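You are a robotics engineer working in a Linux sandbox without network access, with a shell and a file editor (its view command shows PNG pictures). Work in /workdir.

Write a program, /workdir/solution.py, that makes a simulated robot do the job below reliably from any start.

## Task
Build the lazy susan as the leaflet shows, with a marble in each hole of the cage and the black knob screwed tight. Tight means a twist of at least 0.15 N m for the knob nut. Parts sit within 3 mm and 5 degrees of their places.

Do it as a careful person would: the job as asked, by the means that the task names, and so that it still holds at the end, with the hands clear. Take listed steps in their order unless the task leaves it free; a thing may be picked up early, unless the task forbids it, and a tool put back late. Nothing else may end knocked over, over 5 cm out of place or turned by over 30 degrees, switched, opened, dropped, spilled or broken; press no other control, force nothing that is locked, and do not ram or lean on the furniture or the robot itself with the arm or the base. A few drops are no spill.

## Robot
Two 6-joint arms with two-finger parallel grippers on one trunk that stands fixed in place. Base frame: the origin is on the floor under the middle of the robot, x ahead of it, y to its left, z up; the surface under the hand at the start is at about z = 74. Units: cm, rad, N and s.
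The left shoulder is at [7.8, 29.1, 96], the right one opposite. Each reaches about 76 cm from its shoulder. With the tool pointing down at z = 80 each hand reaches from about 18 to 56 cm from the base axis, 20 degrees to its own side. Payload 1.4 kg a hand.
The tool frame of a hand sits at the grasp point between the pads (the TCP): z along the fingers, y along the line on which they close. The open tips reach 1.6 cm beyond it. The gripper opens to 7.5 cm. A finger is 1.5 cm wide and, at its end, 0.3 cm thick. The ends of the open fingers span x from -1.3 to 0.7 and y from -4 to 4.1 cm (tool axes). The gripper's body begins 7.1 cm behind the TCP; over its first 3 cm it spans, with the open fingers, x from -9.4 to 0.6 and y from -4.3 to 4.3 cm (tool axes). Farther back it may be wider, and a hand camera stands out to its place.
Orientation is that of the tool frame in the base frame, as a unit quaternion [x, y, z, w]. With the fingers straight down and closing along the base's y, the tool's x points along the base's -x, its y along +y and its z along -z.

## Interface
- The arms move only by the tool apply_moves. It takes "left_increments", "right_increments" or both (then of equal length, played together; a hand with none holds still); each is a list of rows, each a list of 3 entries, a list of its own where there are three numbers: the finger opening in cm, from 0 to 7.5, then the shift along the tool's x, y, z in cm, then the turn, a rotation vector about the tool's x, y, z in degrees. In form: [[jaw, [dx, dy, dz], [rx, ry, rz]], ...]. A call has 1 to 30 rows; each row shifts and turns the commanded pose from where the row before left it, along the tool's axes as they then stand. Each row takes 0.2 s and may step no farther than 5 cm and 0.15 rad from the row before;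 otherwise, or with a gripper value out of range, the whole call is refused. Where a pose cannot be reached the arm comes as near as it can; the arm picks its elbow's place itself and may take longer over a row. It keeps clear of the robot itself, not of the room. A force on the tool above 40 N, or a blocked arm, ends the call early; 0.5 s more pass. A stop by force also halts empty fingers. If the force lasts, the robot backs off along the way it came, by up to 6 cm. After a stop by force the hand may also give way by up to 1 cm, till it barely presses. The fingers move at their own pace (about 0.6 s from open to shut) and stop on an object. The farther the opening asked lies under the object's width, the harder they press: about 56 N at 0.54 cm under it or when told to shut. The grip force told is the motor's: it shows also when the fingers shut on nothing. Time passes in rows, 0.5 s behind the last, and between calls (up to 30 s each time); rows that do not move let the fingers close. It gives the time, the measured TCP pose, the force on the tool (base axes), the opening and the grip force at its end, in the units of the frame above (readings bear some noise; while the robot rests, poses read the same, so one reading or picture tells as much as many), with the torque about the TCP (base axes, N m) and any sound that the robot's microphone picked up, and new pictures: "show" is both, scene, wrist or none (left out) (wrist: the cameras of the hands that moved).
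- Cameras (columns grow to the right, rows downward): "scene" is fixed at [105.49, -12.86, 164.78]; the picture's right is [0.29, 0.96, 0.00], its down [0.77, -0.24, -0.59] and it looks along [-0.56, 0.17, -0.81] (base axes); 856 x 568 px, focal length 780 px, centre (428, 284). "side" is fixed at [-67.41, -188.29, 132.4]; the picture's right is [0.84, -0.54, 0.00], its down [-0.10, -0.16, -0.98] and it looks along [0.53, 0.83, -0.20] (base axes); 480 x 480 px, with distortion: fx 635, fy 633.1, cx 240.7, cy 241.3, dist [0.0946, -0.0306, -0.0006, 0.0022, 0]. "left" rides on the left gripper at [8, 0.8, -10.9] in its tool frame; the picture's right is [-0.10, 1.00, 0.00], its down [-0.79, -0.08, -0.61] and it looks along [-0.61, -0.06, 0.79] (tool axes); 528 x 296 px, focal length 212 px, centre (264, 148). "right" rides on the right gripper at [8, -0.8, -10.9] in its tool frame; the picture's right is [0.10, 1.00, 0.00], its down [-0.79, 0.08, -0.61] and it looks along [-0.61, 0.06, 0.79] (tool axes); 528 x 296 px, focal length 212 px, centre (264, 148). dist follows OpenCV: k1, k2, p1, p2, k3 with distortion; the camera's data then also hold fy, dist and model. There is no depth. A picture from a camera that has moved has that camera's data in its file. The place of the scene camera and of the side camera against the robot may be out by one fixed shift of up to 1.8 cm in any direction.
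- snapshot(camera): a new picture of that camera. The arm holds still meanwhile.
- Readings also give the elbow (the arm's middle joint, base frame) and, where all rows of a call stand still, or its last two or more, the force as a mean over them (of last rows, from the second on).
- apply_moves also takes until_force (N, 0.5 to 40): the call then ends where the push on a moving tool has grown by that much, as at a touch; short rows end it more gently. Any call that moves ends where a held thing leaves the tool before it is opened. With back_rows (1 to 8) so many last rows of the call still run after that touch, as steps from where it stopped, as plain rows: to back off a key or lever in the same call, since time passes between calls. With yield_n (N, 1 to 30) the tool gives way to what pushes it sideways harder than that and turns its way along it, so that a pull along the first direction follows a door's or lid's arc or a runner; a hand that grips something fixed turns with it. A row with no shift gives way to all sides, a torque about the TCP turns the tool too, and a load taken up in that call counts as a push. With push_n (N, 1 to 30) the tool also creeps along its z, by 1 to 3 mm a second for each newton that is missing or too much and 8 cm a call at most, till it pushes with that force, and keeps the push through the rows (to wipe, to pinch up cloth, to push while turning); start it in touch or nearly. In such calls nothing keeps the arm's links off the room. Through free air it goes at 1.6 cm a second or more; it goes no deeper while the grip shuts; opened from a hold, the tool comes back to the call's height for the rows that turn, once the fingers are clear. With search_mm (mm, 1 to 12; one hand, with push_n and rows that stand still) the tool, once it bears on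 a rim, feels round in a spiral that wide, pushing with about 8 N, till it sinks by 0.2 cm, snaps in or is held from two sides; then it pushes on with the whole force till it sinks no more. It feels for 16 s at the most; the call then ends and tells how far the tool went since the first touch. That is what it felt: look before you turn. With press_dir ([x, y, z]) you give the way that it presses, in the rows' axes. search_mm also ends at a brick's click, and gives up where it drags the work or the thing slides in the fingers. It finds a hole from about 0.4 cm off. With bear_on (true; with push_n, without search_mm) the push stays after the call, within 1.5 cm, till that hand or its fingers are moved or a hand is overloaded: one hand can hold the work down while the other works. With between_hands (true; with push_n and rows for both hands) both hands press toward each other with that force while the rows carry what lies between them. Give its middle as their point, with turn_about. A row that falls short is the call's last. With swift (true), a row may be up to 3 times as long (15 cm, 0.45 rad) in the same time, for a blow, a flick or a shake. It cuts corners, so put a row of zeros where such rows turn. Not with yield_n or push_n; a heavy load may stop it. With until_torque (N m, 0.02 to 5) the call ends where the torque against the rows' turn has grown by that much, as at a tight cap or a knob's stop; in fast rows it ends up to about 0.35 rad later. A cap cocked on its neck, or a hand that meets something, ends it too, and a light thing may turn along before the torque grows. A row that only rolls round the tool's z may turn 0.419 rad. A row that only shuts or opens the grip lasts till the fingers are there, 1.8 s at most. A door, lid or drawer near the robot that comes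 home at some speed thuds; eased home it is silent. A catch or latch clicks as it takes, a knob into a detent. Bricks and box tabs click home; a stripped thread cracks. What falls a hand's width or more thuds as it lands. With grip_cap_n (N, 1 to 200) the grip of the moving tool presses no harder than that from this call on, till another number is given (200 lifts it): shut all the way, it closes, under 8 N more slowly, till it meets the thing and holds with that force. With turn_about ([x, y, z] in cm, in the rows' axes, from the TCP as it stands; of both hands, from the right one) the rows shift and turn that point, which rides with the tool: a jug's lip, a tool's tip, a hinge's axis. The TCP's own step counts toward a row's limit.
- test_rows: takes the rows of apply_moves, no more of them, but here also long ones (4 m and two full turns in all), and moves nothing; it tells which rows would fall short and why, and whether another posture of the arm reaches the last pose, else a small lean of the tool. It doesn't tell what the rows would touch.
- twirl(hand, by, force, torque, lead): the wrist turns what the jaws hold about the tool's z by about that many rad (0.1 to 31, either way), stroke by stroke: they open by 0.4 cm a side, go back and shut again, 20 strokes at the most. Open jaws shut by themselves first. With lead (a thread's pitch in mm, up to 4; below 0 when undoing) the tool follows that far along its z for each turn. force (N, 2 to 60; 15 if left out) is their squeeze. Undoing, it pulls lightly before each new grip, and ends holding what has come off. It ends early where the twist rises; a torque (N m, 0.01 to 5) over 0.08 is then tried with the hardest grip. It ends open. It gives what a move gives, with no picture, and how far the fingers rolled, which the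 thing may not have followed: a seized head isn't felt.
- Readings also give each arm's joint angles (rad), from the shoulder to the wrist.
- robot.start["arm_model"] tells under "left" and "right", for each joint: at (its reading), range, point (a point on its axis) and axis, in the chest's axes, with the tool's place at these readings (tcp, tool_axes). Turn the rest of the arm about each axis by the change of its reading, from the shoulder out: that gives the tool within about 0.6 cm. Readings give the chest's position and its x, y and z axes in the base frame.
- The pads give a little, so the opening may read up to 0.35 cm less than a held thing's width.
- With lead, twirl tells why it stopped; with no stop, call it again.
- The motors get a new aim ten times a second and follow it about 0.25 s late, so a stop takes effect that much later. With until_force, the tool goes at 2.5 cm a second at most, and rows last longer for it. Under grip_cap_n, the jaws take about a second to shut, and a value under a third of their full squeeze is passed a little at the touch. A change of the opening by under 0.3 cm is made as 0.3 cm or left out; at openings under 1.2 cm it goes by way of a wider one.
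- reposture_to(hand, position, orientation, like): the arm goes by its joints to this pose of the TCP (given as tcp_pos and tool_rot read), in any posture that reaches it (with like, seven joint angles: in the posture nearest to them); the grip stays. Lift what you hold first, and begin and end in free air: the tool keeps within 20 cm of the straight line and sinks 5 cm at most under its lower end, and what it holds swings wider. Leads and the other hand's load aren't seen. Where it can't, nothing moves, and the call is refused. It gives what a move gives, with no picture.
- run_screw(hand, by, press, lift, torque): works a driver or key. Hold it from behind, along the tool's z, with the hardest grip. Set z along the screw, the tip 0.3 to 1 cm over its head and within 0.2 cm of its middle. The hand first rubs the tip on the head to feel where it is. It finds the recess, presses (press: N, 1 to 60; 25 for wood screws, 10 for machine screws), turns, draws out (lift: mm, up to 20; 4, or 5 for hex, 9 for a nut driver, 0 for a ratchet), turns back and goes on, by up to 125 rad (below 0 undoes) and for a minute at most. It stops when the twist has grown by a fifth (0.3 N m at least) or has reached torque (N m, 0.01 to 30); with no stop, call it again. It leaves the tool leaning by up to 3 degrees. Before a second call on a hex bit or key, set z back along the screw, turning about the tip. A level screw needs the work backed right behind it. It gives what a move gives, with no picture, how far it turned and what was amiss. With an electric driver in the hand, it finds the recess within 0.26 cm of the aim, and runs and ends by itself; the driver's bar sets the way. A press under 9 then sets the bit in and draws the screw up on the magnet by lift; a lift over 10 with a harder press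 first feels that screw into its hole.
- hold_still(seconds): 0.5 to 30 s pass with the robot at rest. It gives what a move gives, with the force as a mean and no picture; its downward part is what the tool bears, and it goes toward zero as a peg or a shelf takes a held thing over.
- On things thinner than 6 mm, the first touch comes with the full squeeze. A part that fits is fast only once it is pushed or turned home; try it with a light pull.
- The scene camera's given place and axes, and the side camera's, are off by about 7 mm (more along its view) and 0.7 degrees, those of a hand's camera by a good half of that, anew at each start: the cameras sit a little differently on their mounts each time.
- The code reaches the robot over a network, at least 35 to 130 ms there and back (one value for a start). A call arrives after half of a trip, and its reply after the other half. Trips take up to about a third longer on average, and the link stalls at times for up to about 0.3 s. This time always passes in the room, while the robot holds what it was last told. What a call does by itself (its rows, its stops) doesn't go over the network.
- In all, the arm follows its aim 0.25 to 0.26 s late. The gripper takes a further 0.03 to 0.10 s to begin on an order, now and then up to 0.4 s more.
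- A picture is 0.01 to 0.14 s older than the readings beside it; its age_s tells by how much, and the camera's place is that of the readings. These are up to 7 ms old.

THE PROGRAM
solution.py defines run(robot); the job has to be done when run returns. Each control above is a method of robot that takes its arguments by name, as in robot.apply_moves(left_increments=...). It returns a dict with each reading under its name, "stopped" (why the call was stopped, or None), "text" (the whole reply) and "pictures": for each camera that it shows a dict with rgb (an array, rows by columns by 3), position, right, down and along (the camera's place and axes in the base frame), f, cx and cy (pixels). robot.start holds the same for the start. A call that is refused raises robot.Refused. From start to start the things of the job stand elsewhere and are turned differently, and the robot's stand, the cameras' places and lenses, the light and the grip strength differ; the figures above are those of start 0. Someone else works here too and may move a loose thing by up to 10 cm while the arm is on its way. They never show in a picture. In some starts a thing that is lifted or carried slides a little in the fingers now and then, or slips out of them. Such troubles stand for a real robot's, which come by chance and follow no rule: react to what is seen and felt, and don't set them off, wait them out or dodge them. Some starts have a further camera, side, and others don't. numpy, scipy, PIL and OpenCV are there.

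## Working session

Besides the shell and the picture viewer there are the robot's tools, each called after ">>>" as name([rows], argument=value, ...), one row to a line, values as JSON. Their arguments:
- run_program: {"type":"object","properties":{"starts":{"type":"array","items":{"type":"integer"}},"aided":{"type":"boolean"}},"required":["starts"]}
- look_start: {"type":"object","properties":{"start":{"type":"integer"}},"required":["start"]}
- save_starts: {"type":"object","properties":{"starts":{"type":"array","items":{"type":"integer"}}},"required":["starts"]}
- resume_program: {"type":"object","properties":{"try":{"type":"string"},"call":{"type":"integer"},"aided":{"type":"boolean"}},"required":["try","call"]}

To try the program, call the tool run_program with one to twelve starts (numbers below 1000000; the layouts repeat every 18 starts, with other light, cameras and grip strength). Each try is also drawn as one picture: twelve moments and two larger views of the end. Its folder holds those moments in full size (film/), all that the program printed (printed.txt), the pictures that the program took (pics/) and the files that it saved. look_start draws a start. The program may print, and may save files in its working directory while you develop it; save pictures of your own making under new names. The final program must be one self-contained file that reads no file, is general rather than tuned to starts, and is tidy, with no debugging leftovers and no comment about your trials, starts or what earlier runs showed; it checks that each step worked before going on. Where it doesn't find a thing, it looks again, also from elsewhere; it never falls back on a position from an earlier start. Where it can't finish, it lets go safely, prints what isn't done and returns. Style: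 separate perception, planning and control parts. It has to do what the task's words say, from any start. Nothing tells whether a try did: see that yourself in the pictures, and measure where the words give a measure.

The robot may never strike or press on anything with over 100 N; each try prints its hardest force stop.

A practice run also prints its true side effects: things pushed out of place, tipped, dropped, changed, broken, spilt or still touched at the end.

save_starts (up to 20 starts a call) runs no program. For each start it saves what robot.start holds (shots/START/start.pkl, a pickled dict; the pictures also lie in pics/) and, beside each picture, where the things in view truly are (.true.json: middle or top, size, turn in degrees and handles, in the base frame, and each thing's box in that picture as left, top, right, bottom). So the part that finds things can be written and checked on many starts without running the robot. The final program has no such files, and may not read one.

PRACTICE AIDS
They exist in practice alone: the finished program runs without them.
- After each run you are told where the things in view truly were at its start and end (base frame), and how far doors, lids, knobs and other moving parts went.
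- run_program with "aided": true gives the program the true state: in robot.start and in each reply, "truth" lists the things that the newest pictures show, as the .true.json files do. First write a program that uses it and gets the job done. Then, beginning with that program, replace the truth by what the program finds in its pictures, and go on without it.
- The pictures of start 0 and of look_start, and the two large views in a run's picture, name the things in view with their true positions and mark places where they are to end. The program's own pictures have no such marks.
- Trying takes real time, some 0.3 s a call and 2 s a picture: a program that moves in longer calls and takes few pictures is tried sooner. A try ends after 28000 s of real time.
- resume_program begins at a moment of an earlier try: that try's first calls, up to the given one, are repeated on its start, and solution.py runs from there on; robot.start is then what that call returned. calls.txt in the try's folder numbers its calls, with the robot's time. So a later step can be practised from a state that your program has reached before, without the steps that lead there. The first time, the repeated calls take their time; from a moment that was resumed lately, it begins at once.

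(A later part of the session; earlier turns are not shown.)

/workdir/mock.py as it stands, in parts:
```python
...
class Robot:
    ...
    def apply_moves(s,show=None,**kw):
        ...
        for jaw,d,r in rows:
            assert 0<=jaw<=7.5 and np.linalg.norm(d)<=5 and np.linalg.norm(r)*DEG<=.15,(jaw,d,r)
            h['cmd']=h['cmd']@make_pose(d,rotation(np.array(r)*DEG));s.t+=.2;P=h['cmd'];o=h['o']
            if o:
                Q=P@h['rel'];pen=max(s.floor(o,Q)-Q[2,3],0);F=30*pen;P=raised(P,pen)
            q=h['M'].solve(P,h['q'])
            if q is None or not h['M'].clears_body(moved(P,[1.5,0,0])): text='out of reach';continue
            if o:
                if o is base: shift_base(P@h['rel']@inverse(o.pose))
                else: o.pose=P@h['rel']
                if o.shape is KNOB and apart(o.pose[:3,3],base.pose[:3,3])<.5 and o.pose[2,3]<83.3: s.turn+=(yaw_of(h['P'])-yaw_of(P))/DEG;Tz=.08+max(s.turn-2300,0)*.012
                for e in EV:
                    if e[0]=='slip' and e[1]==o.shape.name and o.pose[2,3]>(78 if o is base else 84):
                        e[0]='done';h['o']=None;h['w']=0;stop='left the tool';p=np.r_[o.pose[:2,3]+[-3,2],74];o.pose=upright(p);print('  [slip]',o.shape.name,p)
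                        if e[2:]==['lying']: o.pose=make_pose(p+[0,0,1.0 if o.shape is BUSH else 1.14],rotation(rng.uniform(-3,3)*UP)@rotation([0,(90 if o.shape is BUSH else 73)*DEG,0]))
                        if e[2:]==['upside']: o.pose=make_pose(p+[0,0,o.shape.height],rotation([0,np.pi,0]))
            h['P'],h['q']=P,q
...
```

```bash
cd /workdir && sed -i "s/shift_base(P@h\['rel'\]@inverse(o.pose))/shift_base(P@h['rel']@np.linalg.inv(o.pose))/" mock.py; (python mock.py 3 move:0:-6:0 > v/m1 2>&1 & python mock.py 5 move:4:7:7:held >v/m2 2>&1 &  python mock.py 7 move:9:5:-7 slip:washer >v/m3 2>&1 & python mock.py 8 slip:base slip:marble slip:top move:1:5:5:held >v/m4 2>&1 ; wait); tail -n 9 v/m[1-4] | cut -c1-200
```

```text
==> v/m1 <==
  [moved] [24.01  1.55 74.  ]
The lazy susan is built.
t 1040 calls 714 on: ['bu', 'ca', 'ma', 'ma', 'ma', 'ma', 'ma', 'ma', 'to', 'wa', 'kn'] base [30.    1.52 74.  ] turn 2330

==> v/m2 <==
  [moved] [36.99 -5.02 74.  ]
Stopped: no marble is to be found within reach. Not done: a marble in each hole, the top on the marbles, the washer on the bolt, the knob screwed tight.
t 635 calls 431 on: ['bu', 'ca', 'ma', 'ma', 'ma', 'ma', 'ma', 'ma'] base [ 29.94 -11.99  74.  ] turn 0

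==> v/m3 <==
  [moved] [35.01 -6.98 74.  ]
  [slip] washer [ 54.96 -29.99  74.  ]
Trying again: the washer slipped out of the fingers.
The lazy susan is built.
t 1066 calls 725 on: ['bu', 'ca', 'ma', 'ma', 'ma', 'ma', 'ma', 'ma', 'to', 'wa', 'kn'] base [30.02 -0.04 74.  ] turn 2330

==> v/m4 <==
Trying again: the base slipped out of the fingers.
  [moved] [34.97  9.5  74.  ]
Trying again: the stack has been moved.
  [slip] marble [ 41.01 -20.4   74.  ]
Trying again: the marble slipped out of the fingers.
  [slip] top [50.1  29.35 74.  ]
Trying again: the top slipped out of the fingers.
The lazy susan is built.
t 1196 calls 810 on: ['bu', 'ca', 'ma', 'ma', 'ma', 'ma', 'ma', 'ma', 'to', 'wa', 'kn'] base [30.    4.49 74.  ] turn 2330
```

```bash
cd /workdir && wc -l src/*.py && cat src/g_job.py
```

```text
  109 src/a_geometry.py
  192 src/b_parts.py
  154 src/c_arm.py
  285 src/d_perception.py
  154 src/e_planning.py
  181 src/f_control.py
  597 src/g_job.py
 1672 total
# ---------------------------------------------------------------- the job

# How high over the table each part's foot meets the post that it fits closely.
ENTRIES = {BUSH: BOLT_TIP, CAGE: 7.5, TOP: 7.5, WASHER: BOLT_TIP, KNOB: BOLT_TIP}
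# Offsets from a post's axis to try in turn; each list follows a fresh measurement.
PROBES = [[radius * rotation(2 * np.pi * k / count * UP)[0] for radius, count in rings for k in range(count)]
          for rings in ([(0, 2), (0.18, 5)], [(0, 1), (0.15, 4), (0.32, 9)], [(0, 1), (0.22, 6), (0.45, 12)])]
THREAD_START, THREAD_PITCH = 9.15, 0.125
STROKE_FROM, STROKE_TO = 36 * DEG, -72 * DEG
# In N m: about what the wrist's friction reads as, and how far beyond that the knob is turned.
FREE_TWIST, TIGHT_TWIST = 0.08, 0.35
ATTEMPTS = 5


class Unfinished(Exception):
    """The job can't be carried on."""


class Job:
    """Knows what lies where and what is built so far, and takes the leaflet's steps in turn."""

    def __init__(self, robot):
        self.hands = [Hand(robot, side) for side in ("right", "left")]
        self.loose, self.parts, self.filled, self.failed_yaws = [], [], [], []
        self.stack = self.site = self.watched = None
        self.busy, self.knob_on = self.hands[0], False
        self.centre = np.mean([hand.model.foot for hand in self.hands], 0) * [1, 1, 0] + [34, 0, TABLE_Z]
        self.landmarks = 0

    def steps(self):
        return [("setting the base within reach", self.place_base),
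                ("the bush on the bolt", lambda: self.add(BUSH)),
                ("the cage on the bush", lambda: self.add(CAGE)),
                ("a marble in each hole", self.fill_cage),
                ("the top on the marbles", lambda: self.add(TOP)),
                ("the washer on the bolt", lambda: self.add(WASHER)),
                ("the knob screwed tight", self.fasten_knob)]

    # Hands

    def other(self, hand):
        return self.hands[hand is self.hands[0]]

    def nearest(self, thing):
        return min(self.hands, key=lambda hand: apart(hand.model.foot, thing.pose[:3, 3]))

    def rest(self, hand):
        goal = rest_pose(hand.model, self.stack.pose[:3, 3] if self.stack else self.centre)
        if np.linalg.norm(difference(goal, hand.pose)[:3]) > 4:
            hand.travel(goal)

    def work_with(self, hand):
        self.rest(self.other(hand))
        return hand

    def let_go(self):
        """Puts back what a hand still holds and draws the hands up."""
        for hand in self.hands:
            try:
                if hand.load:
                    self.put_back(hand)
            except Mishap as further:
                print(f"Also: {further}.")
            if hand.opening == 0:
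                hand.open(6.5)
            rise = CRUISE_Z - lowest(hand.pose, hand.opening)
            if rise > 1:
                hand.nudge(2 * UP)
                hand.nudge((rise - 2) * UP, step=3.0)

    def withdraw(self):
        self.let_go()
        for hand in self.hands:
            try:
                self.rest(hand)
            except Mishap as mishap:
                print(f"Also: {mishap}.")

    def put_back(self, hand):
        thing, grasp = hand.load, hand.taken_at
        hand.travel(raised(grasp, 2.5))
        hand.advance(raised(grasp, -0.3))
        self.release(hand)
        self.loose.append(at_rest(thing._replace(pose=grasp @ thing.pose), 0.5))

    # Finding things

    def is_loose(self, thing):
        """Whether a sighting is of something within reach that isn't seated in the stack."""
        place = thing.pose[:3, 3]
        if apart(self.nearest(thing).model.foot, place) > FARTHEST:
            return False
        if not self.stack:
            return True
        if apart(place, self.stack.pose[:3, 3]) < BASE.radius and place[2] < TABLE_Z + 1.3:
            return False
        seats = [apply(self.stack.pose, [*hole, 0]) for hole in [(0, 0), *self.filled]]
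        return min(apart(place, seat) for seat in seats) > 1.8

    def note(self, thing):
        twins = [other for other in self.loose if other.shape is thing.shape
                 and apart(other.pose[:3, 3], thing.pose[:3, 3]) < 1.6 * thing.shape.radius]
        if all(thing.support > twin.support for twin in twins):
            self.forget(twins)
            self.loose.append(at_rest(thing, 0.5))

    def forget(self, things):
        self.loose = [thing for thing in self.loose if not any(thing is other for other in things)]

    def survey(self, hand, views, shapes):
        """Looks over the table, and over what is built on the base, for things of these shapes."""
        self.work_with(hand).open(7.5)
        for pose in survey_poses(hand.model, views):
            hand.travel(pose)
            view, blockers = hand.look(), [self.stack] if self.stack else []
            for shape in shapes:
                place = view.eye * [1, 1, 0] + 18 * hand.model.outward(view.eye) + (TABLE_Z + 0.5) * UP
                found = scan(view, shape, place, 42, blockers=blockers)
                if self.parts and shape.radius < 2:
                    deck = SEATS[TOP] + 1.2 if TOP in self.parts else 2.4
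                    found += scan(view, shape, apply(self.stack.pose, deck * UP), 9)
                for thing in filter(self.is_loose, found):
                    self.note(thing)

    def candidates(self, shape):
        """Yields the places where such a part may lie, the likeliest first, and looks round for more."""
        searches = [(hand, views) for views in SURVEY_ROUNDS for hand in (self.busy, self.other(self.busy))]
        for search in [None, *searches]:
            if search:
                self.survey(*search, [shape])
            least = 0.0 if search is searches[-1] else 0.7
            while likely := [thing for thing in self.loose if thing.shape is shape and thing.support > least]:
                best = max(likely, key=lambda thing: thing.support)
                self.forget([best])
                yield best

    def obstacles(self):
        return [thing for thing in self.loose if thing.support > 0.7] + ([self.stack] if self.stack else [])

    def see_stack(self, hand, view, stack, reach=12.0):
        """The stack as a view shows it, standing on the table about where it was; None if it doesn't show."""
        pose = upright(np.r_[stack.pose[:2, 3], TABLE_Z], heading(stack.pose[:3, 0]))
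        guess = Thing(assembly(self.parts, self.filled), pose, spread(0.3, 0.05, 0.2 * DEG, 10 * DEG))
        return find_again(view, guess, reach, hand.carried() + self.other(hand).carried())

    def search_stack(self, hand):
        for looker in (hand, self.other(hand)):
            self.rest(looker)
        for looker in (self.other(hand), hand):
            found = self.see_stack(looker, looker.look(), self.stack, 24.0)
            if found:
                self.stack = found
                return
        raise Mishap("the stack isn't to be seen")

    def is_astray(self):
        return apart(self.stack.pose[:3, 3], self.site) > 3

    def go_over_stack(self, hand, pose_over, anywhere=False):
        """Brings a hand to its pose over the stack, which has to be on its site; returns the view from there."""
        for _ in range(5):
            if self.is_astray() and not anywhere:
                self.restore_stack(self.other(hand))
                self.work_with(hand)
            hand.travel(pose_over(), CRUISE_Z - 1)
            view, before = hand.look(), self.stack
            found = self.see_stack(hand, view, before)
            if not found:
                self.search_stack(hand)
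                continue
            self.stack = found
            if apart(found.pose[:3, 3], before.pose[:3, 3]) < 2:
                return view
        raise Mishap("the stack isn't where it was seen")

    def restore_stack(self, hand):
        """Carries a stack that has been moved back to its site, by the end of its bolt."""
        def grasp():
            pose = plan_grasp(hand.model, self.stack)
            if pose is None:
                raise Mishap("the stack is out of reach")
            return pose

        self.work_with(hand).open(BASE.grip.opening)
        self.stack = self.stack._replace(shape=assembly(self.parts, self.filled))
        self.go_over_stack(hand, lambda: backed(grasp(), 7), anywhere=True)
        self.grasp(hand, at_rest(self.stack), grasp())
        hand.move(raised(hand.pose, 2), step=0.4)
        self.set_on_site(hand, 1.0)

    def set_on_site(self, hand, clearance):
        """Carries the base, with what is on it, this high over the table to the site and sets it down."""
        goal = moved(hand.taken_at, (self.site - (hand.taken_at @ hand.load.pose)[:3, 3]) * [1, 1, 0])
        hand.travel(raised(goal, 2), TABLE_Z + clearance)
        if hand.advance(raised(goal, -1.5), step=0.5, force=4) > 2.2:
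            raise Mishap("the base came down on something")
        pose = upright(self.site, heading((hand.pose @ hand.load.pose)[:3, 0]))
        self.stack = Thing(assembly(self.parts, self.filled), pose, spread(1, 0.05, DEG, 5 * DEG))
        self.release(hand)

    def calibrate(self, hand, base):
        """Learns an arm's errors from views of the base; returns the base as that arm then sees it."""
        self.work_with(hand).open(7.5)
        seen, self.landmarks = 0, self.landmarks + 1
        for viewing in CALIBRATION_VIEWS:
            pose = viewpoint(hand.model, apply(base.pose, 2 * UP), *viewing)
            if pose is None:
                continue
            hand.travel(pose)
            view = hand.look(learn_mount=True)
            found = find_again(view, base._replace(covariance=spread(0.7 if seen else 2, 0.05, 0.1 * DEG, DEG)))
            if not found:
                continue
            self.landmarks += seen > 1 and apart(found.pose[:3, 3], base.pose[:3, 3]) > 2.5
            in_camera = inverse(view.camera) @ found.pose
            hand.model.learn(Sighting(hand.joints, hand.reading, in_camera, found.covariance, self.landmarks))
            place = apply(hand.pose @ hand.model.mount, in_camera[:3, 3])
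            base, seen = at_rest(found._replace(pose=upright(np.r_[place[:2], TABLE_Z]))), seen + 1
        if seen < 4:
            raise Mishap("the base didn't show in enough views")
        return base

    # Picking up and putting down

    def inspect(self, thing):
        """Looks at a candidate from near by; returns the hand, the thing and its grasp, or None if it isn't there."""
        for _ in range(3):
            hand = self.nearest(thing)
            grasp = plan_grasp(hand.model, thing, self.obstacles())
            if grasp is None:
                return None
            self.work_with(hand).open(thing.shape.grip.opening)
            hand.travel(backed(grasp, 9.5))
            view, before = hand.look(), thing
            thing = find_again(view, before, wanted=self.is_loose)
            if not thing:
                return None
            self.forget([other for other in self.loose if apart(other.pose[:3, 3], thing.pose[:3, 3]) < 1.5])
            thing = at_rest(thing)
            if apart(thing.pose[:3, 3], before.pose[:3, 3]) < 2.5:
                grasp = plan_grasp(hand.model, thing, self.obstacles(), view, self.failed_yaws)
                return None if grasp is None else (hand, thing, grasp)
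        return None

    def grasp(self, hand, thing, grasp, blockers=()):
        """Closes the fingers on a thing that has just been seen from near by."""
        grip, name = thing.shape.grip, thing.shape.name
        if abs(yaw_of(grasp) - yaw_of(hand.pose)) > 10 * DEG:
            hand.move(backed(grasp, 7))
        hand.move(backed(grasp, 3.3), step=1.5)
        seen = recognise(hand.look(), thing, blockers)
        if not seen:
            self.loose.append(thing)
            raise Mishap(f"the {name} is no longer where it was")
        thing = at_rest(seen)
        grasp = gripping(thing, grasp[:3, :3])
        hand.settle(backed(grasp, 2.8), 0.25)
        if hand.advance(grasp, grasp[:3, 2], 0.8) > 0.4:
            self.failed_yaws.append(yaw_of(grasp))
            self.loose.append(thing)
            raise Mishap(f"the fingers met something beside the {name}")
        hand.ease()
        if abs(hand.shut(grip.force) - grip.width) > 0.35:
            self.loose.append(thing)
            raise Mishap(f"the fingers didn't close on the {name}")
        held = inverse(hand.pose) @ thing.pose
        held[1, 3] -= apply(held, grip.height * UP)[1]
        hand.load, hand.taken_at, self.failed_yaws, self.busy = thing._replace(pose=held), hand.pose, [], hand

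    def fetch(self, shape, prepare=None):
        """Finds such a part and lifts it; returns the hand that holds it."""
        for thing in self.candidates(shape):
            if prepare:
                prepare(thing)
            found = self.inspect(thing)
            if found:
                hand = found[0]
                self.grasp(*found)
                hand.move(raised(hand.pose, 2.5), step=0.6)
                return hand
        raise Unfinished(f"no {shape.name} is to be found within reach")

    def release(self, hand, opening=None):
        hand.ease()
        hand.open(opening or hand.load.shape.grip.opening)
        hand.move(raised(hand.pose, 2.5), step=1.0)

    def check_load(self, hand, view):
        load = measure_load(view, hand.load)
        if not load and hand.load.shape is not MARBLE:
            raise Mishap(f"the {hand.load.shape.name} doesn't sit right in the fingers")
        hand.load = load or hand.load

    # The steps

    def repeat(self, attempt, count=ATTEMPTS):
        """Makes attempts till one tells that its step is done."""
        for _ in range(count):
            try:
                if attempt():
                    return
            except Mishap as mishap:
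                print(f"Trying again: {mishap}.")
                self.let_go()
        raise Unfinished(f"{count} attempts weren't enough")

    def place_base(self):
        for hand in self.hands:
            hand.open(7.5)
            self.rest(hand)
        self.repeat(self.move_base)
        self.repeat(self.learn_site)
        for hand in self.hands[::-1]:
            self.survey(hand, SURVEY_ROUNDS[0], list(SEATS))

    def move_base(self):
        """Carries the base by its bolt to where both hands can work over it."""
        base = next(self.candidates(BASE), None)
        if not base:
            raise Unfinished("no base is to be found within reach")
        hand = self.nearest(base)
        if not hand.model.sightings:
            base = self.calibrate(hand, base)
        views = []
        for offset in SITE_VIEWS:
            hand.travel(viewpoint(hand.model, self.centre + offset, 0, 12, 0, 0, 35))
            views.append(hand.look())
        self.site = choose_site(views, base, [each.model.foot for each in self.hands])
        self.loose = [base]
        self.set_on_site(self.fetch(BASE), 5.5)
        return True

    def learn_site(self):
        """Calibrates both arms on the base where it now stands, and ties their frames together there."""
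        first, second = self.busy, self.other(self.busy)
        by_first = self.stack = self.calibrate(first, self.stack._replace(shape=BASE))
        self.stack = self.calibrate(second, by_first)
        again = self.see_stack(first, self.work_with(first).look(), by_first)
        if not again or apart(again.pose[:3, 3], by_first.pose[:3, 3]) > 1.5:
            raise Mishap("the base didn't stay where it was")
        second.model.origin += (by_first.pose - self.stack.pose)[:3, 3]
        self.stack = by_first
        return True

    def over_bolt(self, hand, load, height):
        """The tool pose that holds a part over the bolt with its foot at this height over the table."""
        yaw = hand.model.bearing(self.stack.pose[:3, 3]) + (STROKE_FROM if load.shape is KNOB else 0)
        return carrying(load, self.stack.pose @ make_pose(height * UP), yaw)

    def preview(self, thing):
        """Measures the stack with an empty hand from where a wide part will hide it, and from the other hand."""
        hand = self.nearest(thing)
        grasp = plan_grasp(hand.model, thing)
        if grasp is not None:
            load = thing._replace(pose=inverse(grasp) @ thing.pose)
            self.work_with(hand).open(7.5)
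            self.go_over_stack(hand, lambda: self.over_bolt(hand, load, BOLT_TIP + 1.8))
            self.watched = self.see_stack(self.other(hand), self.other(hand).look(), self.stack)

    def line_up(self, hand):
        """Holds the part over the bolt, with both freshly measured."""
        def hover():
            return self.over_bolt(hand, hand.load, BOLT_TIP + 1.8)

        if hand.load.shape.radius < 2:
            view = self.go_over_stack(hand, hover)
        else:
            hand.travel(hover(), CRUISE_Z - 1)
            watcher, before = self.other(hand), self.watched or self.stack
            self.watched = self.see_stack(watcher, watcher.look(), before, 18.0) or before
            shift = (self.watched.pose - before.pose)[:3, 3] * [1, 1, 0]
            if np.linalg.norm(shift) > 0.25:
                self.stack = self.stack._replace(pose=moved(self.stack.pose, shift))
                if self.is_astray():
                    raise Mishap("the stack has been moved")
                hand.move(hover())
            view = hand.look()
        self.check_load(hand, view)

    def foot_height(self, hand):
        return (hand.pose @ hand.load.pose)[2, 3] - self.stack.pose[2, 3]

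    def probe(self, hand, rim, offset):
        """Lowers the held part at the end of its post, this far off the axis; returns where its foot stops."""
        def at(height):
            return moved(self.over_bolt(hand, hand.load, rim + height), offset)

        hand.settle(at(0.4), 0.07)
        hand.advance(at(-0.35), step=0.2, force=9, finely=True)
        hand.advance(at(-0.9), step=0.25, force=9)
        return self.foot_height(hand)

    def lift_off(self, hand):
        hand.creep((0.45 + max(hand.push, 0) / STIFFNESS) * UP)

    def thread(self, hand):
        """Gets the held part's hole onto its post, probing round about if it comes down on the post's end."""
        part = hand.load.shape
        for offsets in PROBES:
            rim, depth = ENTRIES[part], 0.6
            self.line_up(hand)
            hand.settle(self.over_bolt(hand, hand.load, BOLT_TIP + 1.2), 0.2)
            hand.advance(self.over_bolt(hand, hand.load, rim + 0.5))
            if part is KNOB:
                # The knob sinks too little for the camera's height to tell, so the bolt's end is felt first.
                rim, depth = self.probe(hand, rim, 0.7 * hand.pose[:3, 1] * [1, 1, 0]), 0.25
                self.lift_off(hand)
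            for offset in offsets:
                height = self.probe(hand, rim, offset)
                if height < rim - depth:
                    return
                if height > rim + 0.7:
                    break
                self.lift_off(hand)
            hand.move(raised(hand.pose, BOLT_TIP + 1.5 - self.foot_height(hand)), step=0.6)
        raise Mishap(f"the {part.name} didn't go onto its post")

    def press_home(self, hand):
        part = hand.load.shape
        goal = raised(hand.pose, SEATS[part] - 0.3 - self.foot_height(hand))
        hand.advance(raised(goal, 0.8), force=32 if part is CAGE else 20)
        hand.advance(goal, step=0.3, force=32 if part is CAGE else TOUCH_N)
        place = (hand.pose @ hand.load.pose)
        self.stack = self.stack._replace(pose=upright(np.r_[place[:2, 3], TABLE_Z], heading(place[:3, 0])))
        self.release(hand)

    def on_post(self, view, part):
        """The part as it shows on the stack's axis, seated or higher up; None if it isn't there."""
        post = self.stack._replace(shape=assembly([BUSH] if part in (CAGE, TOP) else []))
        guesses = [Thing(part, self.stack.pose @ make_pose(height * UP), spread(0.1, 0.35, 0.5 * DEG, 10 * DEG))
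                   for height in np.arange(SEATS[part], BOLT_TIP + 0.5, 1.0)]
        found = [thing for thing in (recognise(view, guess, [post]) for guess in guesses) if thing]
        return max(found, key=lambda thing: thing.support, default=None)

    def overlook(self, hand):
        """A pose from which a hand sees the whole stack."""
        pose = viewpoint(hand.model, apply(self.stack.pose, 4 * UP), 0, 8, 0, 0, 25)
        if pose is None:
            raise Mishap(f"the stack is out of the {hand.side} hand's reach")
        return pose

    def add(self, part):
        """Sets a part on the stack and sees that it sits in its place."""
        tried = False

        def attempt():
            nonlocal tried
            seen = None
            if tried:
                hand = self.work_with(self.busy)
                hand.open(part.grip.opening)
                hand.travel(self.overlook(hand))
                seen = self.on_post(hand.look(), part)
            if seen and seen.pose[2, 3] - TABLE_Z < SEATS[part] + 0.4:
                below = upright(np.r_[seen.pose[:2, 3], TABLE_Z], heading(seen.pose[:3, 0]))
                self.parts.append(part)
                self.stack = Thing(assembly(self.parts, self.filled), below, self.stack.covariance)
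                return True
            tried = True
            if seen:
                post = self.stack._replace(shape=assembly([BUSH] if part in (CAGE, TOP) else []))
                self.grasp(hand, at_rest(seen), plan_grasp(hand.model, seen), [post])
            else:
                hand = self.fetch(part, self.preview if part.radius > 2 else None)
                self.thread(hand)
            self.press_home(hand)
            return False

        self.repeat(attempt, ATTEMPTS + 1)

    def fill_cage(self):
        self.repeat(self.add_marble, len(HOLES) + 2 * ATTEMPTS)

    def count_marbles(self, hand):
        hand.open(7.5)
        view = self.go_over_stack(hand, lambda: self.overlook(hand))
        self.filled = filled_holes(view, self.stack, self.filled)
        self.stack = self.stack._replace(shape=assembly(self.parts, self.filled))

    def add_marble(self):
        """Counts the marbles in the cage, and adds one if a hole is empty."""
        self.count_marbles(self.work_with(self.busy))
        if len(self.filled) == len(HOLES):
            return True
        hand = self.fetch(MARBLE)
        hole = max((hole for hole in HOLES if hole not in self.filled),
                   key=lambda hole: apart(apply(self.stack.pose, [*hole, 0]), hand.model.foot))

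        def marble_at(hole, height):
            return Thing(MARBLE, self.stack.pose @ make_pose([*hole, height]), None)

        def drop_pose():
            neighbours = [marble_at(other, SEATS[MARBLE]) for other in self.filled]
            pose = plan_grasp(hand.model, marble_at(hole, SEATS[CAGE] + 0.71), [self.stack, *neighbours])
            if pose is None:
                raise Mishap("a hole of the cage is out of reach")
            return pose

        self.check_load(hand, self.go_over_stack(hand, lambda: raised(drop_pose(), 8.5)))
        pose = drop_pose()
        miss = marble_at(hole, 0).pose[:3, 3] - apply(pose @ hand.load.pose, [0, 0, MARBLE.height / 2])
        pose = moved(pose, miss * [1, 1, 0])
        hand.move(raised(pose, 2.5), step=1.5)
        hand.settle(raised(pose, 2.2), 0.2)
        hand.advance(pose, step=0.8)
        hand.settle(pose, 0.15)
        if np.linalg.norm(hand.miss(pose)[:2]) > 0.6:
            raise Mishap("the marble didn't get over its hole")
        self.release(hand, 3.2)
        self.filled.append(hole)
        return False

    def fasten_knob(self):
        self.repeat(self.screw_knob)
        self.parts.append(KNOB)

    def screw_knob(self):
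        """Sets the knob on the bolt unless it stands there, and turns it stroke by stroke till it is tight."""
        hand, knob = self.busy, None
        if self.knob_on:
            knob = self.on_post(self.go_over_stack(self.work_with(hand), lambda: self.overlook(hand)), KNOB)
        if knob:
            height = knob.pose[2, 3] - self.stack.pose[2, 3]
            hand.open(6.5)
            hand.travel(raised(self.knob_grip(hand, height, STROKE_TO), 4))
            hand.move(self.knob_grip(hand, height, STROKE_TO), step=1.0)
        else:
            hand, height = self.fetch(KNOB), THREAD_START
            self.thread(hand)
            hand.ease()
            self.knob_on = True
        twists = [FREE_TWIST] * 3
        for _ in range(36):
            if not hand.load:
                self.regrip_knob(hand, height)
            tight = self.stroke(hand, twists)
            hand.open(6.5)
            height = max(height + THREAD_PITCH * (STROKE_TO - STROKE_FROM) / (2 * np.pi), SEATS[KNOB])
            if tight:
                hand.move(raised(hand.pose, 4), step=1.0)
                knob = self.on_post(self.go_over_stack(hand, lambda: self.overlook(hand)), KNOB)
                return knob is not None and knob.pose[2, 3] - self.stack.pose[2, 3] < SEATS[KNOB] + 0.5
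        raise Mishap("the knob doesn't get tight")

    def knob_grip(self, hand, height, swing):
        knob = Thing(KNOB, levelled(self.stack.pose @ make_pose(height * UP)), None)
        return gripping(knob, tool_axes(hand.model.bearing(knob.pose[:3, 3]) + swing, 0))

    def regrip_knob(self, hand, height):
        """Turns the open hand back, a little too far so that the joints' play is taken up, and grips again."""
        hand.move(self.knob_grip(hand, height, STROKE_FROM + 20 * DEG))
        hand.move(self.knob_grip(hand, height, STROKE_FROM + 10 * DEG))
        knob = Thing(KNOB, self.stack.pose @ make_pose(height * UP), None)
        stack = recognise(hand.look(), at_rest(self.stack), [knob])
        if not stack:
            raise Mishap("the stack isn't where it was")
        self.stack = stack
        grasp = self.knob_grip(hand, height, STROKE_FROM)
        hand.move(grasp)
        hand.settle(grasp, 0.2)
        if abs(hand.shut(KNOB.grip.force) - KNOB.grip.width) > 0.35:
            raise Mishap("the fingers didn't close on the knob")

    def stroke(self, hand, twists):
        """Turns the gripped knob clockwise as far as a stroke goes; returns whether it got tight."""
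        start, axis = hand.pose, make_pose(apply(self.stack.pose, BOLT_TIP * UP))
        if hand.load:
            axis, hand.load = make_pose((start @ hand.load.pose)[:3, 3]), None

        def turned(angle):
            return axis @ upright(THREAD_PITCH * angle / (2 * np.pi) * UP, angle) @ inverse(axis) @ start

        for part in np.split(np.arange(1, 19) / 18 * (STROKE_TO - STROKE_FROM), 3):
            stop = hand.follow([turned(angle) for angle in part], still=2, until_torque=0.3)
            twists.append(hand.read("torque")[2])
            free = np.median(twists)
            if stop or twists[-1] > free + 0.6 * TIGHT_TWIST:
                for _ in range(8):
                    if hand.read("torque")[2] > free + TIGHT_TWIST:
                        break
                    hand.follow([turned(yaw_of(hand.pose) - yaw_of(start) - 2 * DEG)], still=2)
                if hand.read("torque")[2] > free + 0.7 * TIGHT_TWIST:
                    return True
        return False


def run(robot):
    job = Job(robot)
    steps = job.steps()
    try:
        while steps:
            steps[0][1]()
            steps.pop(0)
        print("The lazy susan is built.")
    except (Unfinished, Mishap, robot.Refused) as reason:
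        print(f"Stopped: {reason}. Not done: {', '.join(name for name, _ in steps)}.")
    job.withdraw()
```

```bash
cd /workdir && cat src/f_control.py
```

```text
# ---------------------------------------------------------------- control

TOUCH_N = 10.0
STIFFNESS = 30.0  # N for each cm that the command lies beyond a touch
OUT_OF_REACH = "out of reach"


def askew(turn):
    """Whether a turn that is missing matters to a round part."""
    return np.linalg.norm(turn * [1, 1, 0.4]) > 1.3 * DEG


class Mishap(Exception):
    """A step went wrong in a way that another attempt may mend."""


class Hand:
    """Moves one arm to true poses, works its fingers and takes its pictures."""

    def __init__(self, robot, side):
        self.robot, self.side, self.reply = robot, side, robot.start
        picture = robot.start["pictures"][side]
        axes = Rotation.from_matrix(np.array([picture["right"], picture["down"], picture["along"]]).T).as_matrix()
        self.given_mount = inverse(self.reading) @ make_pose(picture["position"], axes)
        self.model = ArmModel(robot.start, side, self.given_mount)
        self.mounts = []
        self.aim, self.opening = self.reading, min(self.read("grip_width"), 7.5)
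        self.load = self.taken_at = self.stop = None

    def read(self, name):
        return self.reply[f"{self.side}_{name}"]

    @property
    def reading(self):
        return make_pose(self.read("tcp_pos"), Rotation.from_quat(self.read("tool_rot")).as_matrix())

    @property
    def joints(self):
        return np.array(self.read("joint angles"))[JOINTS]

    @property
    def pose(self):
        return self.model.true_tool(self.joints, self.reading)

    @property
    def push(self):
        """How hard the tool presses down."""
        return self.reply.get(f"{self.side}_mean force", self.read("ft_force"))[2]

    def send(self, aims=(), still=1, step=3.0, **options):
        """Commands these poses, then some still rows; returns why the arm stopped early, if it did."""
        rows = []
        for aim in aims:
            change = difference(aim, self.aim)
            count = int(max(np.linalg.norm(change[:3]) / step, np.linalg.norm(change[3:]) / 0.145)) + 1
            for _ in range(count):
                shift, turn = (change / count).reshape(2, 3)
                axes = self.aim[:3, :3]
                rows.append([self.opening, (shift @ axes).tolist(), (turn @ axes / DEG).tolist()])
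                self.aim = moved(self.aim, shift, turn)
        rows += [[self.opening, [0, 0, 0], [0, 0, 0]]] * still
        for first in range(0, len(rows), 30):
            self.reply = self.robot.apply_moves(**{f"{self.side}_increments": rows[first:first + 30]}, **options)
            self.stop = self.reply["stopped"] or (OUT_OF_REACH if OUT_OF_REACH in self.reply["text"] else None)
            if self.stop:
                self.aim = self.reading
                break
        if self.load and self.read("grip_width") < 0.6 * self.load.shape.grip.width:
            name, self.load = self.load.shape.name, None
            raise Mishap(f"the {name} slipped out of the fingers")
        return self.stop

    def follow(self, poses, **options):
        """Goes through true poses, keeping the lead that the command has over the arm."""
        aims, joints = [], self.joints
        for pose in poses:
            reading, joints = self.model.as_read(pose, joints)
            if joints is None:
                raise Mishap(f"a pose is out of the {self.side} arm's reach")
            aims.append(moved(self.aim, *difference(reading, self.reading).reshape(2, 3)))
        return self.send(aims, **options)

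    def move(self, goal, **options):
        if self.follow(glide(self.pose, goal), **options) and not self.is_near(goal):
            raise Mishap(f"the {self.side} arm stopped: {self.stop}")

    def travel(self, goal, height=CRUISE_Z):
        """Goes to a pose over everything that is lower than the height."""
        for _ in range(2):
            poses = route(self.model, self.pose, goal, self.read("grip_width"), self.load, height)
            if not self.follow(poses, step=3.2) or self.is_near(goal):
                return
            if self.stop != OUT_OF_REACH:
                break
        raise Mishap(f"the {self.side} arm stopped: {self.stop}")

    def is_near(self, goal):
        """Whether the arm, at the edge of its reach, has got near enough to a pose."""
        return self.stop == OUT_OF_REACH and np.linalg.norm(difference(goal, self.pose)[:3]) < 3

    @property
    def foot(self):
        """The pose that fine moves steer, in the tool frame: that of the held part, or else the tool's own."""
        return self.load.pose if self.load else np.eye(4)

    def miss(self, goal):
        return difference(goal @ self.foot, self.pose @ self.foot)

    def swing(self, shift):
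        return self.model.swing(self.joints, (self.reading @ self.foot)[:3, 3], shift)

    def nudge(self, shift, turn=(0, 0, 0), step=1.0):
        return self.send([moved(self.aim @ self.foot, shift, turn) @ inverse(self.foot)], step=step)

    def creep(self, shift):
        """Shifts by the big joints alone: they follow finely, whereas those of the wrist stick and slip."""
        return self.nudge(shift, self.swing(shift), step=0.5)

    def settle(self, goal, tolerance=0.1):
        """Works off what the soft joints leave between the tool and a goal close by."""
        for _ in range(7):
            shift, turn = self.miss(goal).reshape(2, 3)
            if np.linalg.norm(shift) < tolerance and not askew(turn) or self.push > TOUCH_N:
                break
            if askew(turn - self.swing(shift)):
                self.nudge(0.9 * shift, 0.8 * turn)
            else:
                self.creep(0.9 * shift)

    def advance(self, goal, direction=-UP, step=0.5, force=TOUCH_N, finely=False):
        """Steps along a line to the goal, or till the tool presses with this force; returns the way left."""
        for _ in range(40):
            shift, turn = self.miss(goal).reshape(2, 3)
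            left = shift @ direction
            if left < 0.05 or self.push > force or self.stop not in (None, OUT_OF_REACH):
                break
            across, along = 0.6 * (shift - left * direction), min(step, left + 0.03) * direction
            if finely:
                self.creep(across + along)
            else:
                self.nudge(across + along, self.swing(across) + 0.6 * turn * askew(turn), step=0.4)
        return left

    def ease(self):
        """Takes the push off the tool without lifting it."""
        for _ in range(5):
            if self.push < 5:
                break
            self.nudge(min((self.push - 2) / (1.3 * STIFFNESS), 0.5) * UP)

    def open(self, opening):
        self.load = None
        if opening != self.opening:
            self.opening = opening
            self.send(still=3)

    def shut(self, force):
        """Closes the fingers; returns how wide they stay."""
        self.opening = 0.0
        self.send(still=3, grip_cap_n=force)
        return self.read("grip_width")

    def look(self, learn_mount=False):
        """A view from where the hand is; open fingers in it can tell where the camera sits against them."""
        self.send(show="wrist")
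        if not self.load and np.linalg.norm(difference(self.aim, self.reading)[3:]) > 2 * DEG:
            self.aim = self.reading
        picture, opening = self.reply["pictures"][self.side], self.read("grip_width")
        mount = measure_mount(picture, opening, self.given_mount) if learn_mount else None
        if mount is not None:
            self.mounts.append(difference(mount, self.given_mount))
            self.model.mount = moved(self.given_mount, *np.median(self.mounts, 0).reshape(2, 3))
        camera, slope = self.model.correct(self.joints, self.reading)
        doubt = slope @ self.model.covariance @ slope.T + spread(0.1, 0.1, 0.2 * DEG, 0.2 * DEG)
        return View(picture, camera, doubt, self.pose, opening)

    def carried(self):
        """What the fingers hold, in the base frame."""
        return [self.load._replace(pose=self.pose @ self.load.pose)] if self.load else []
```

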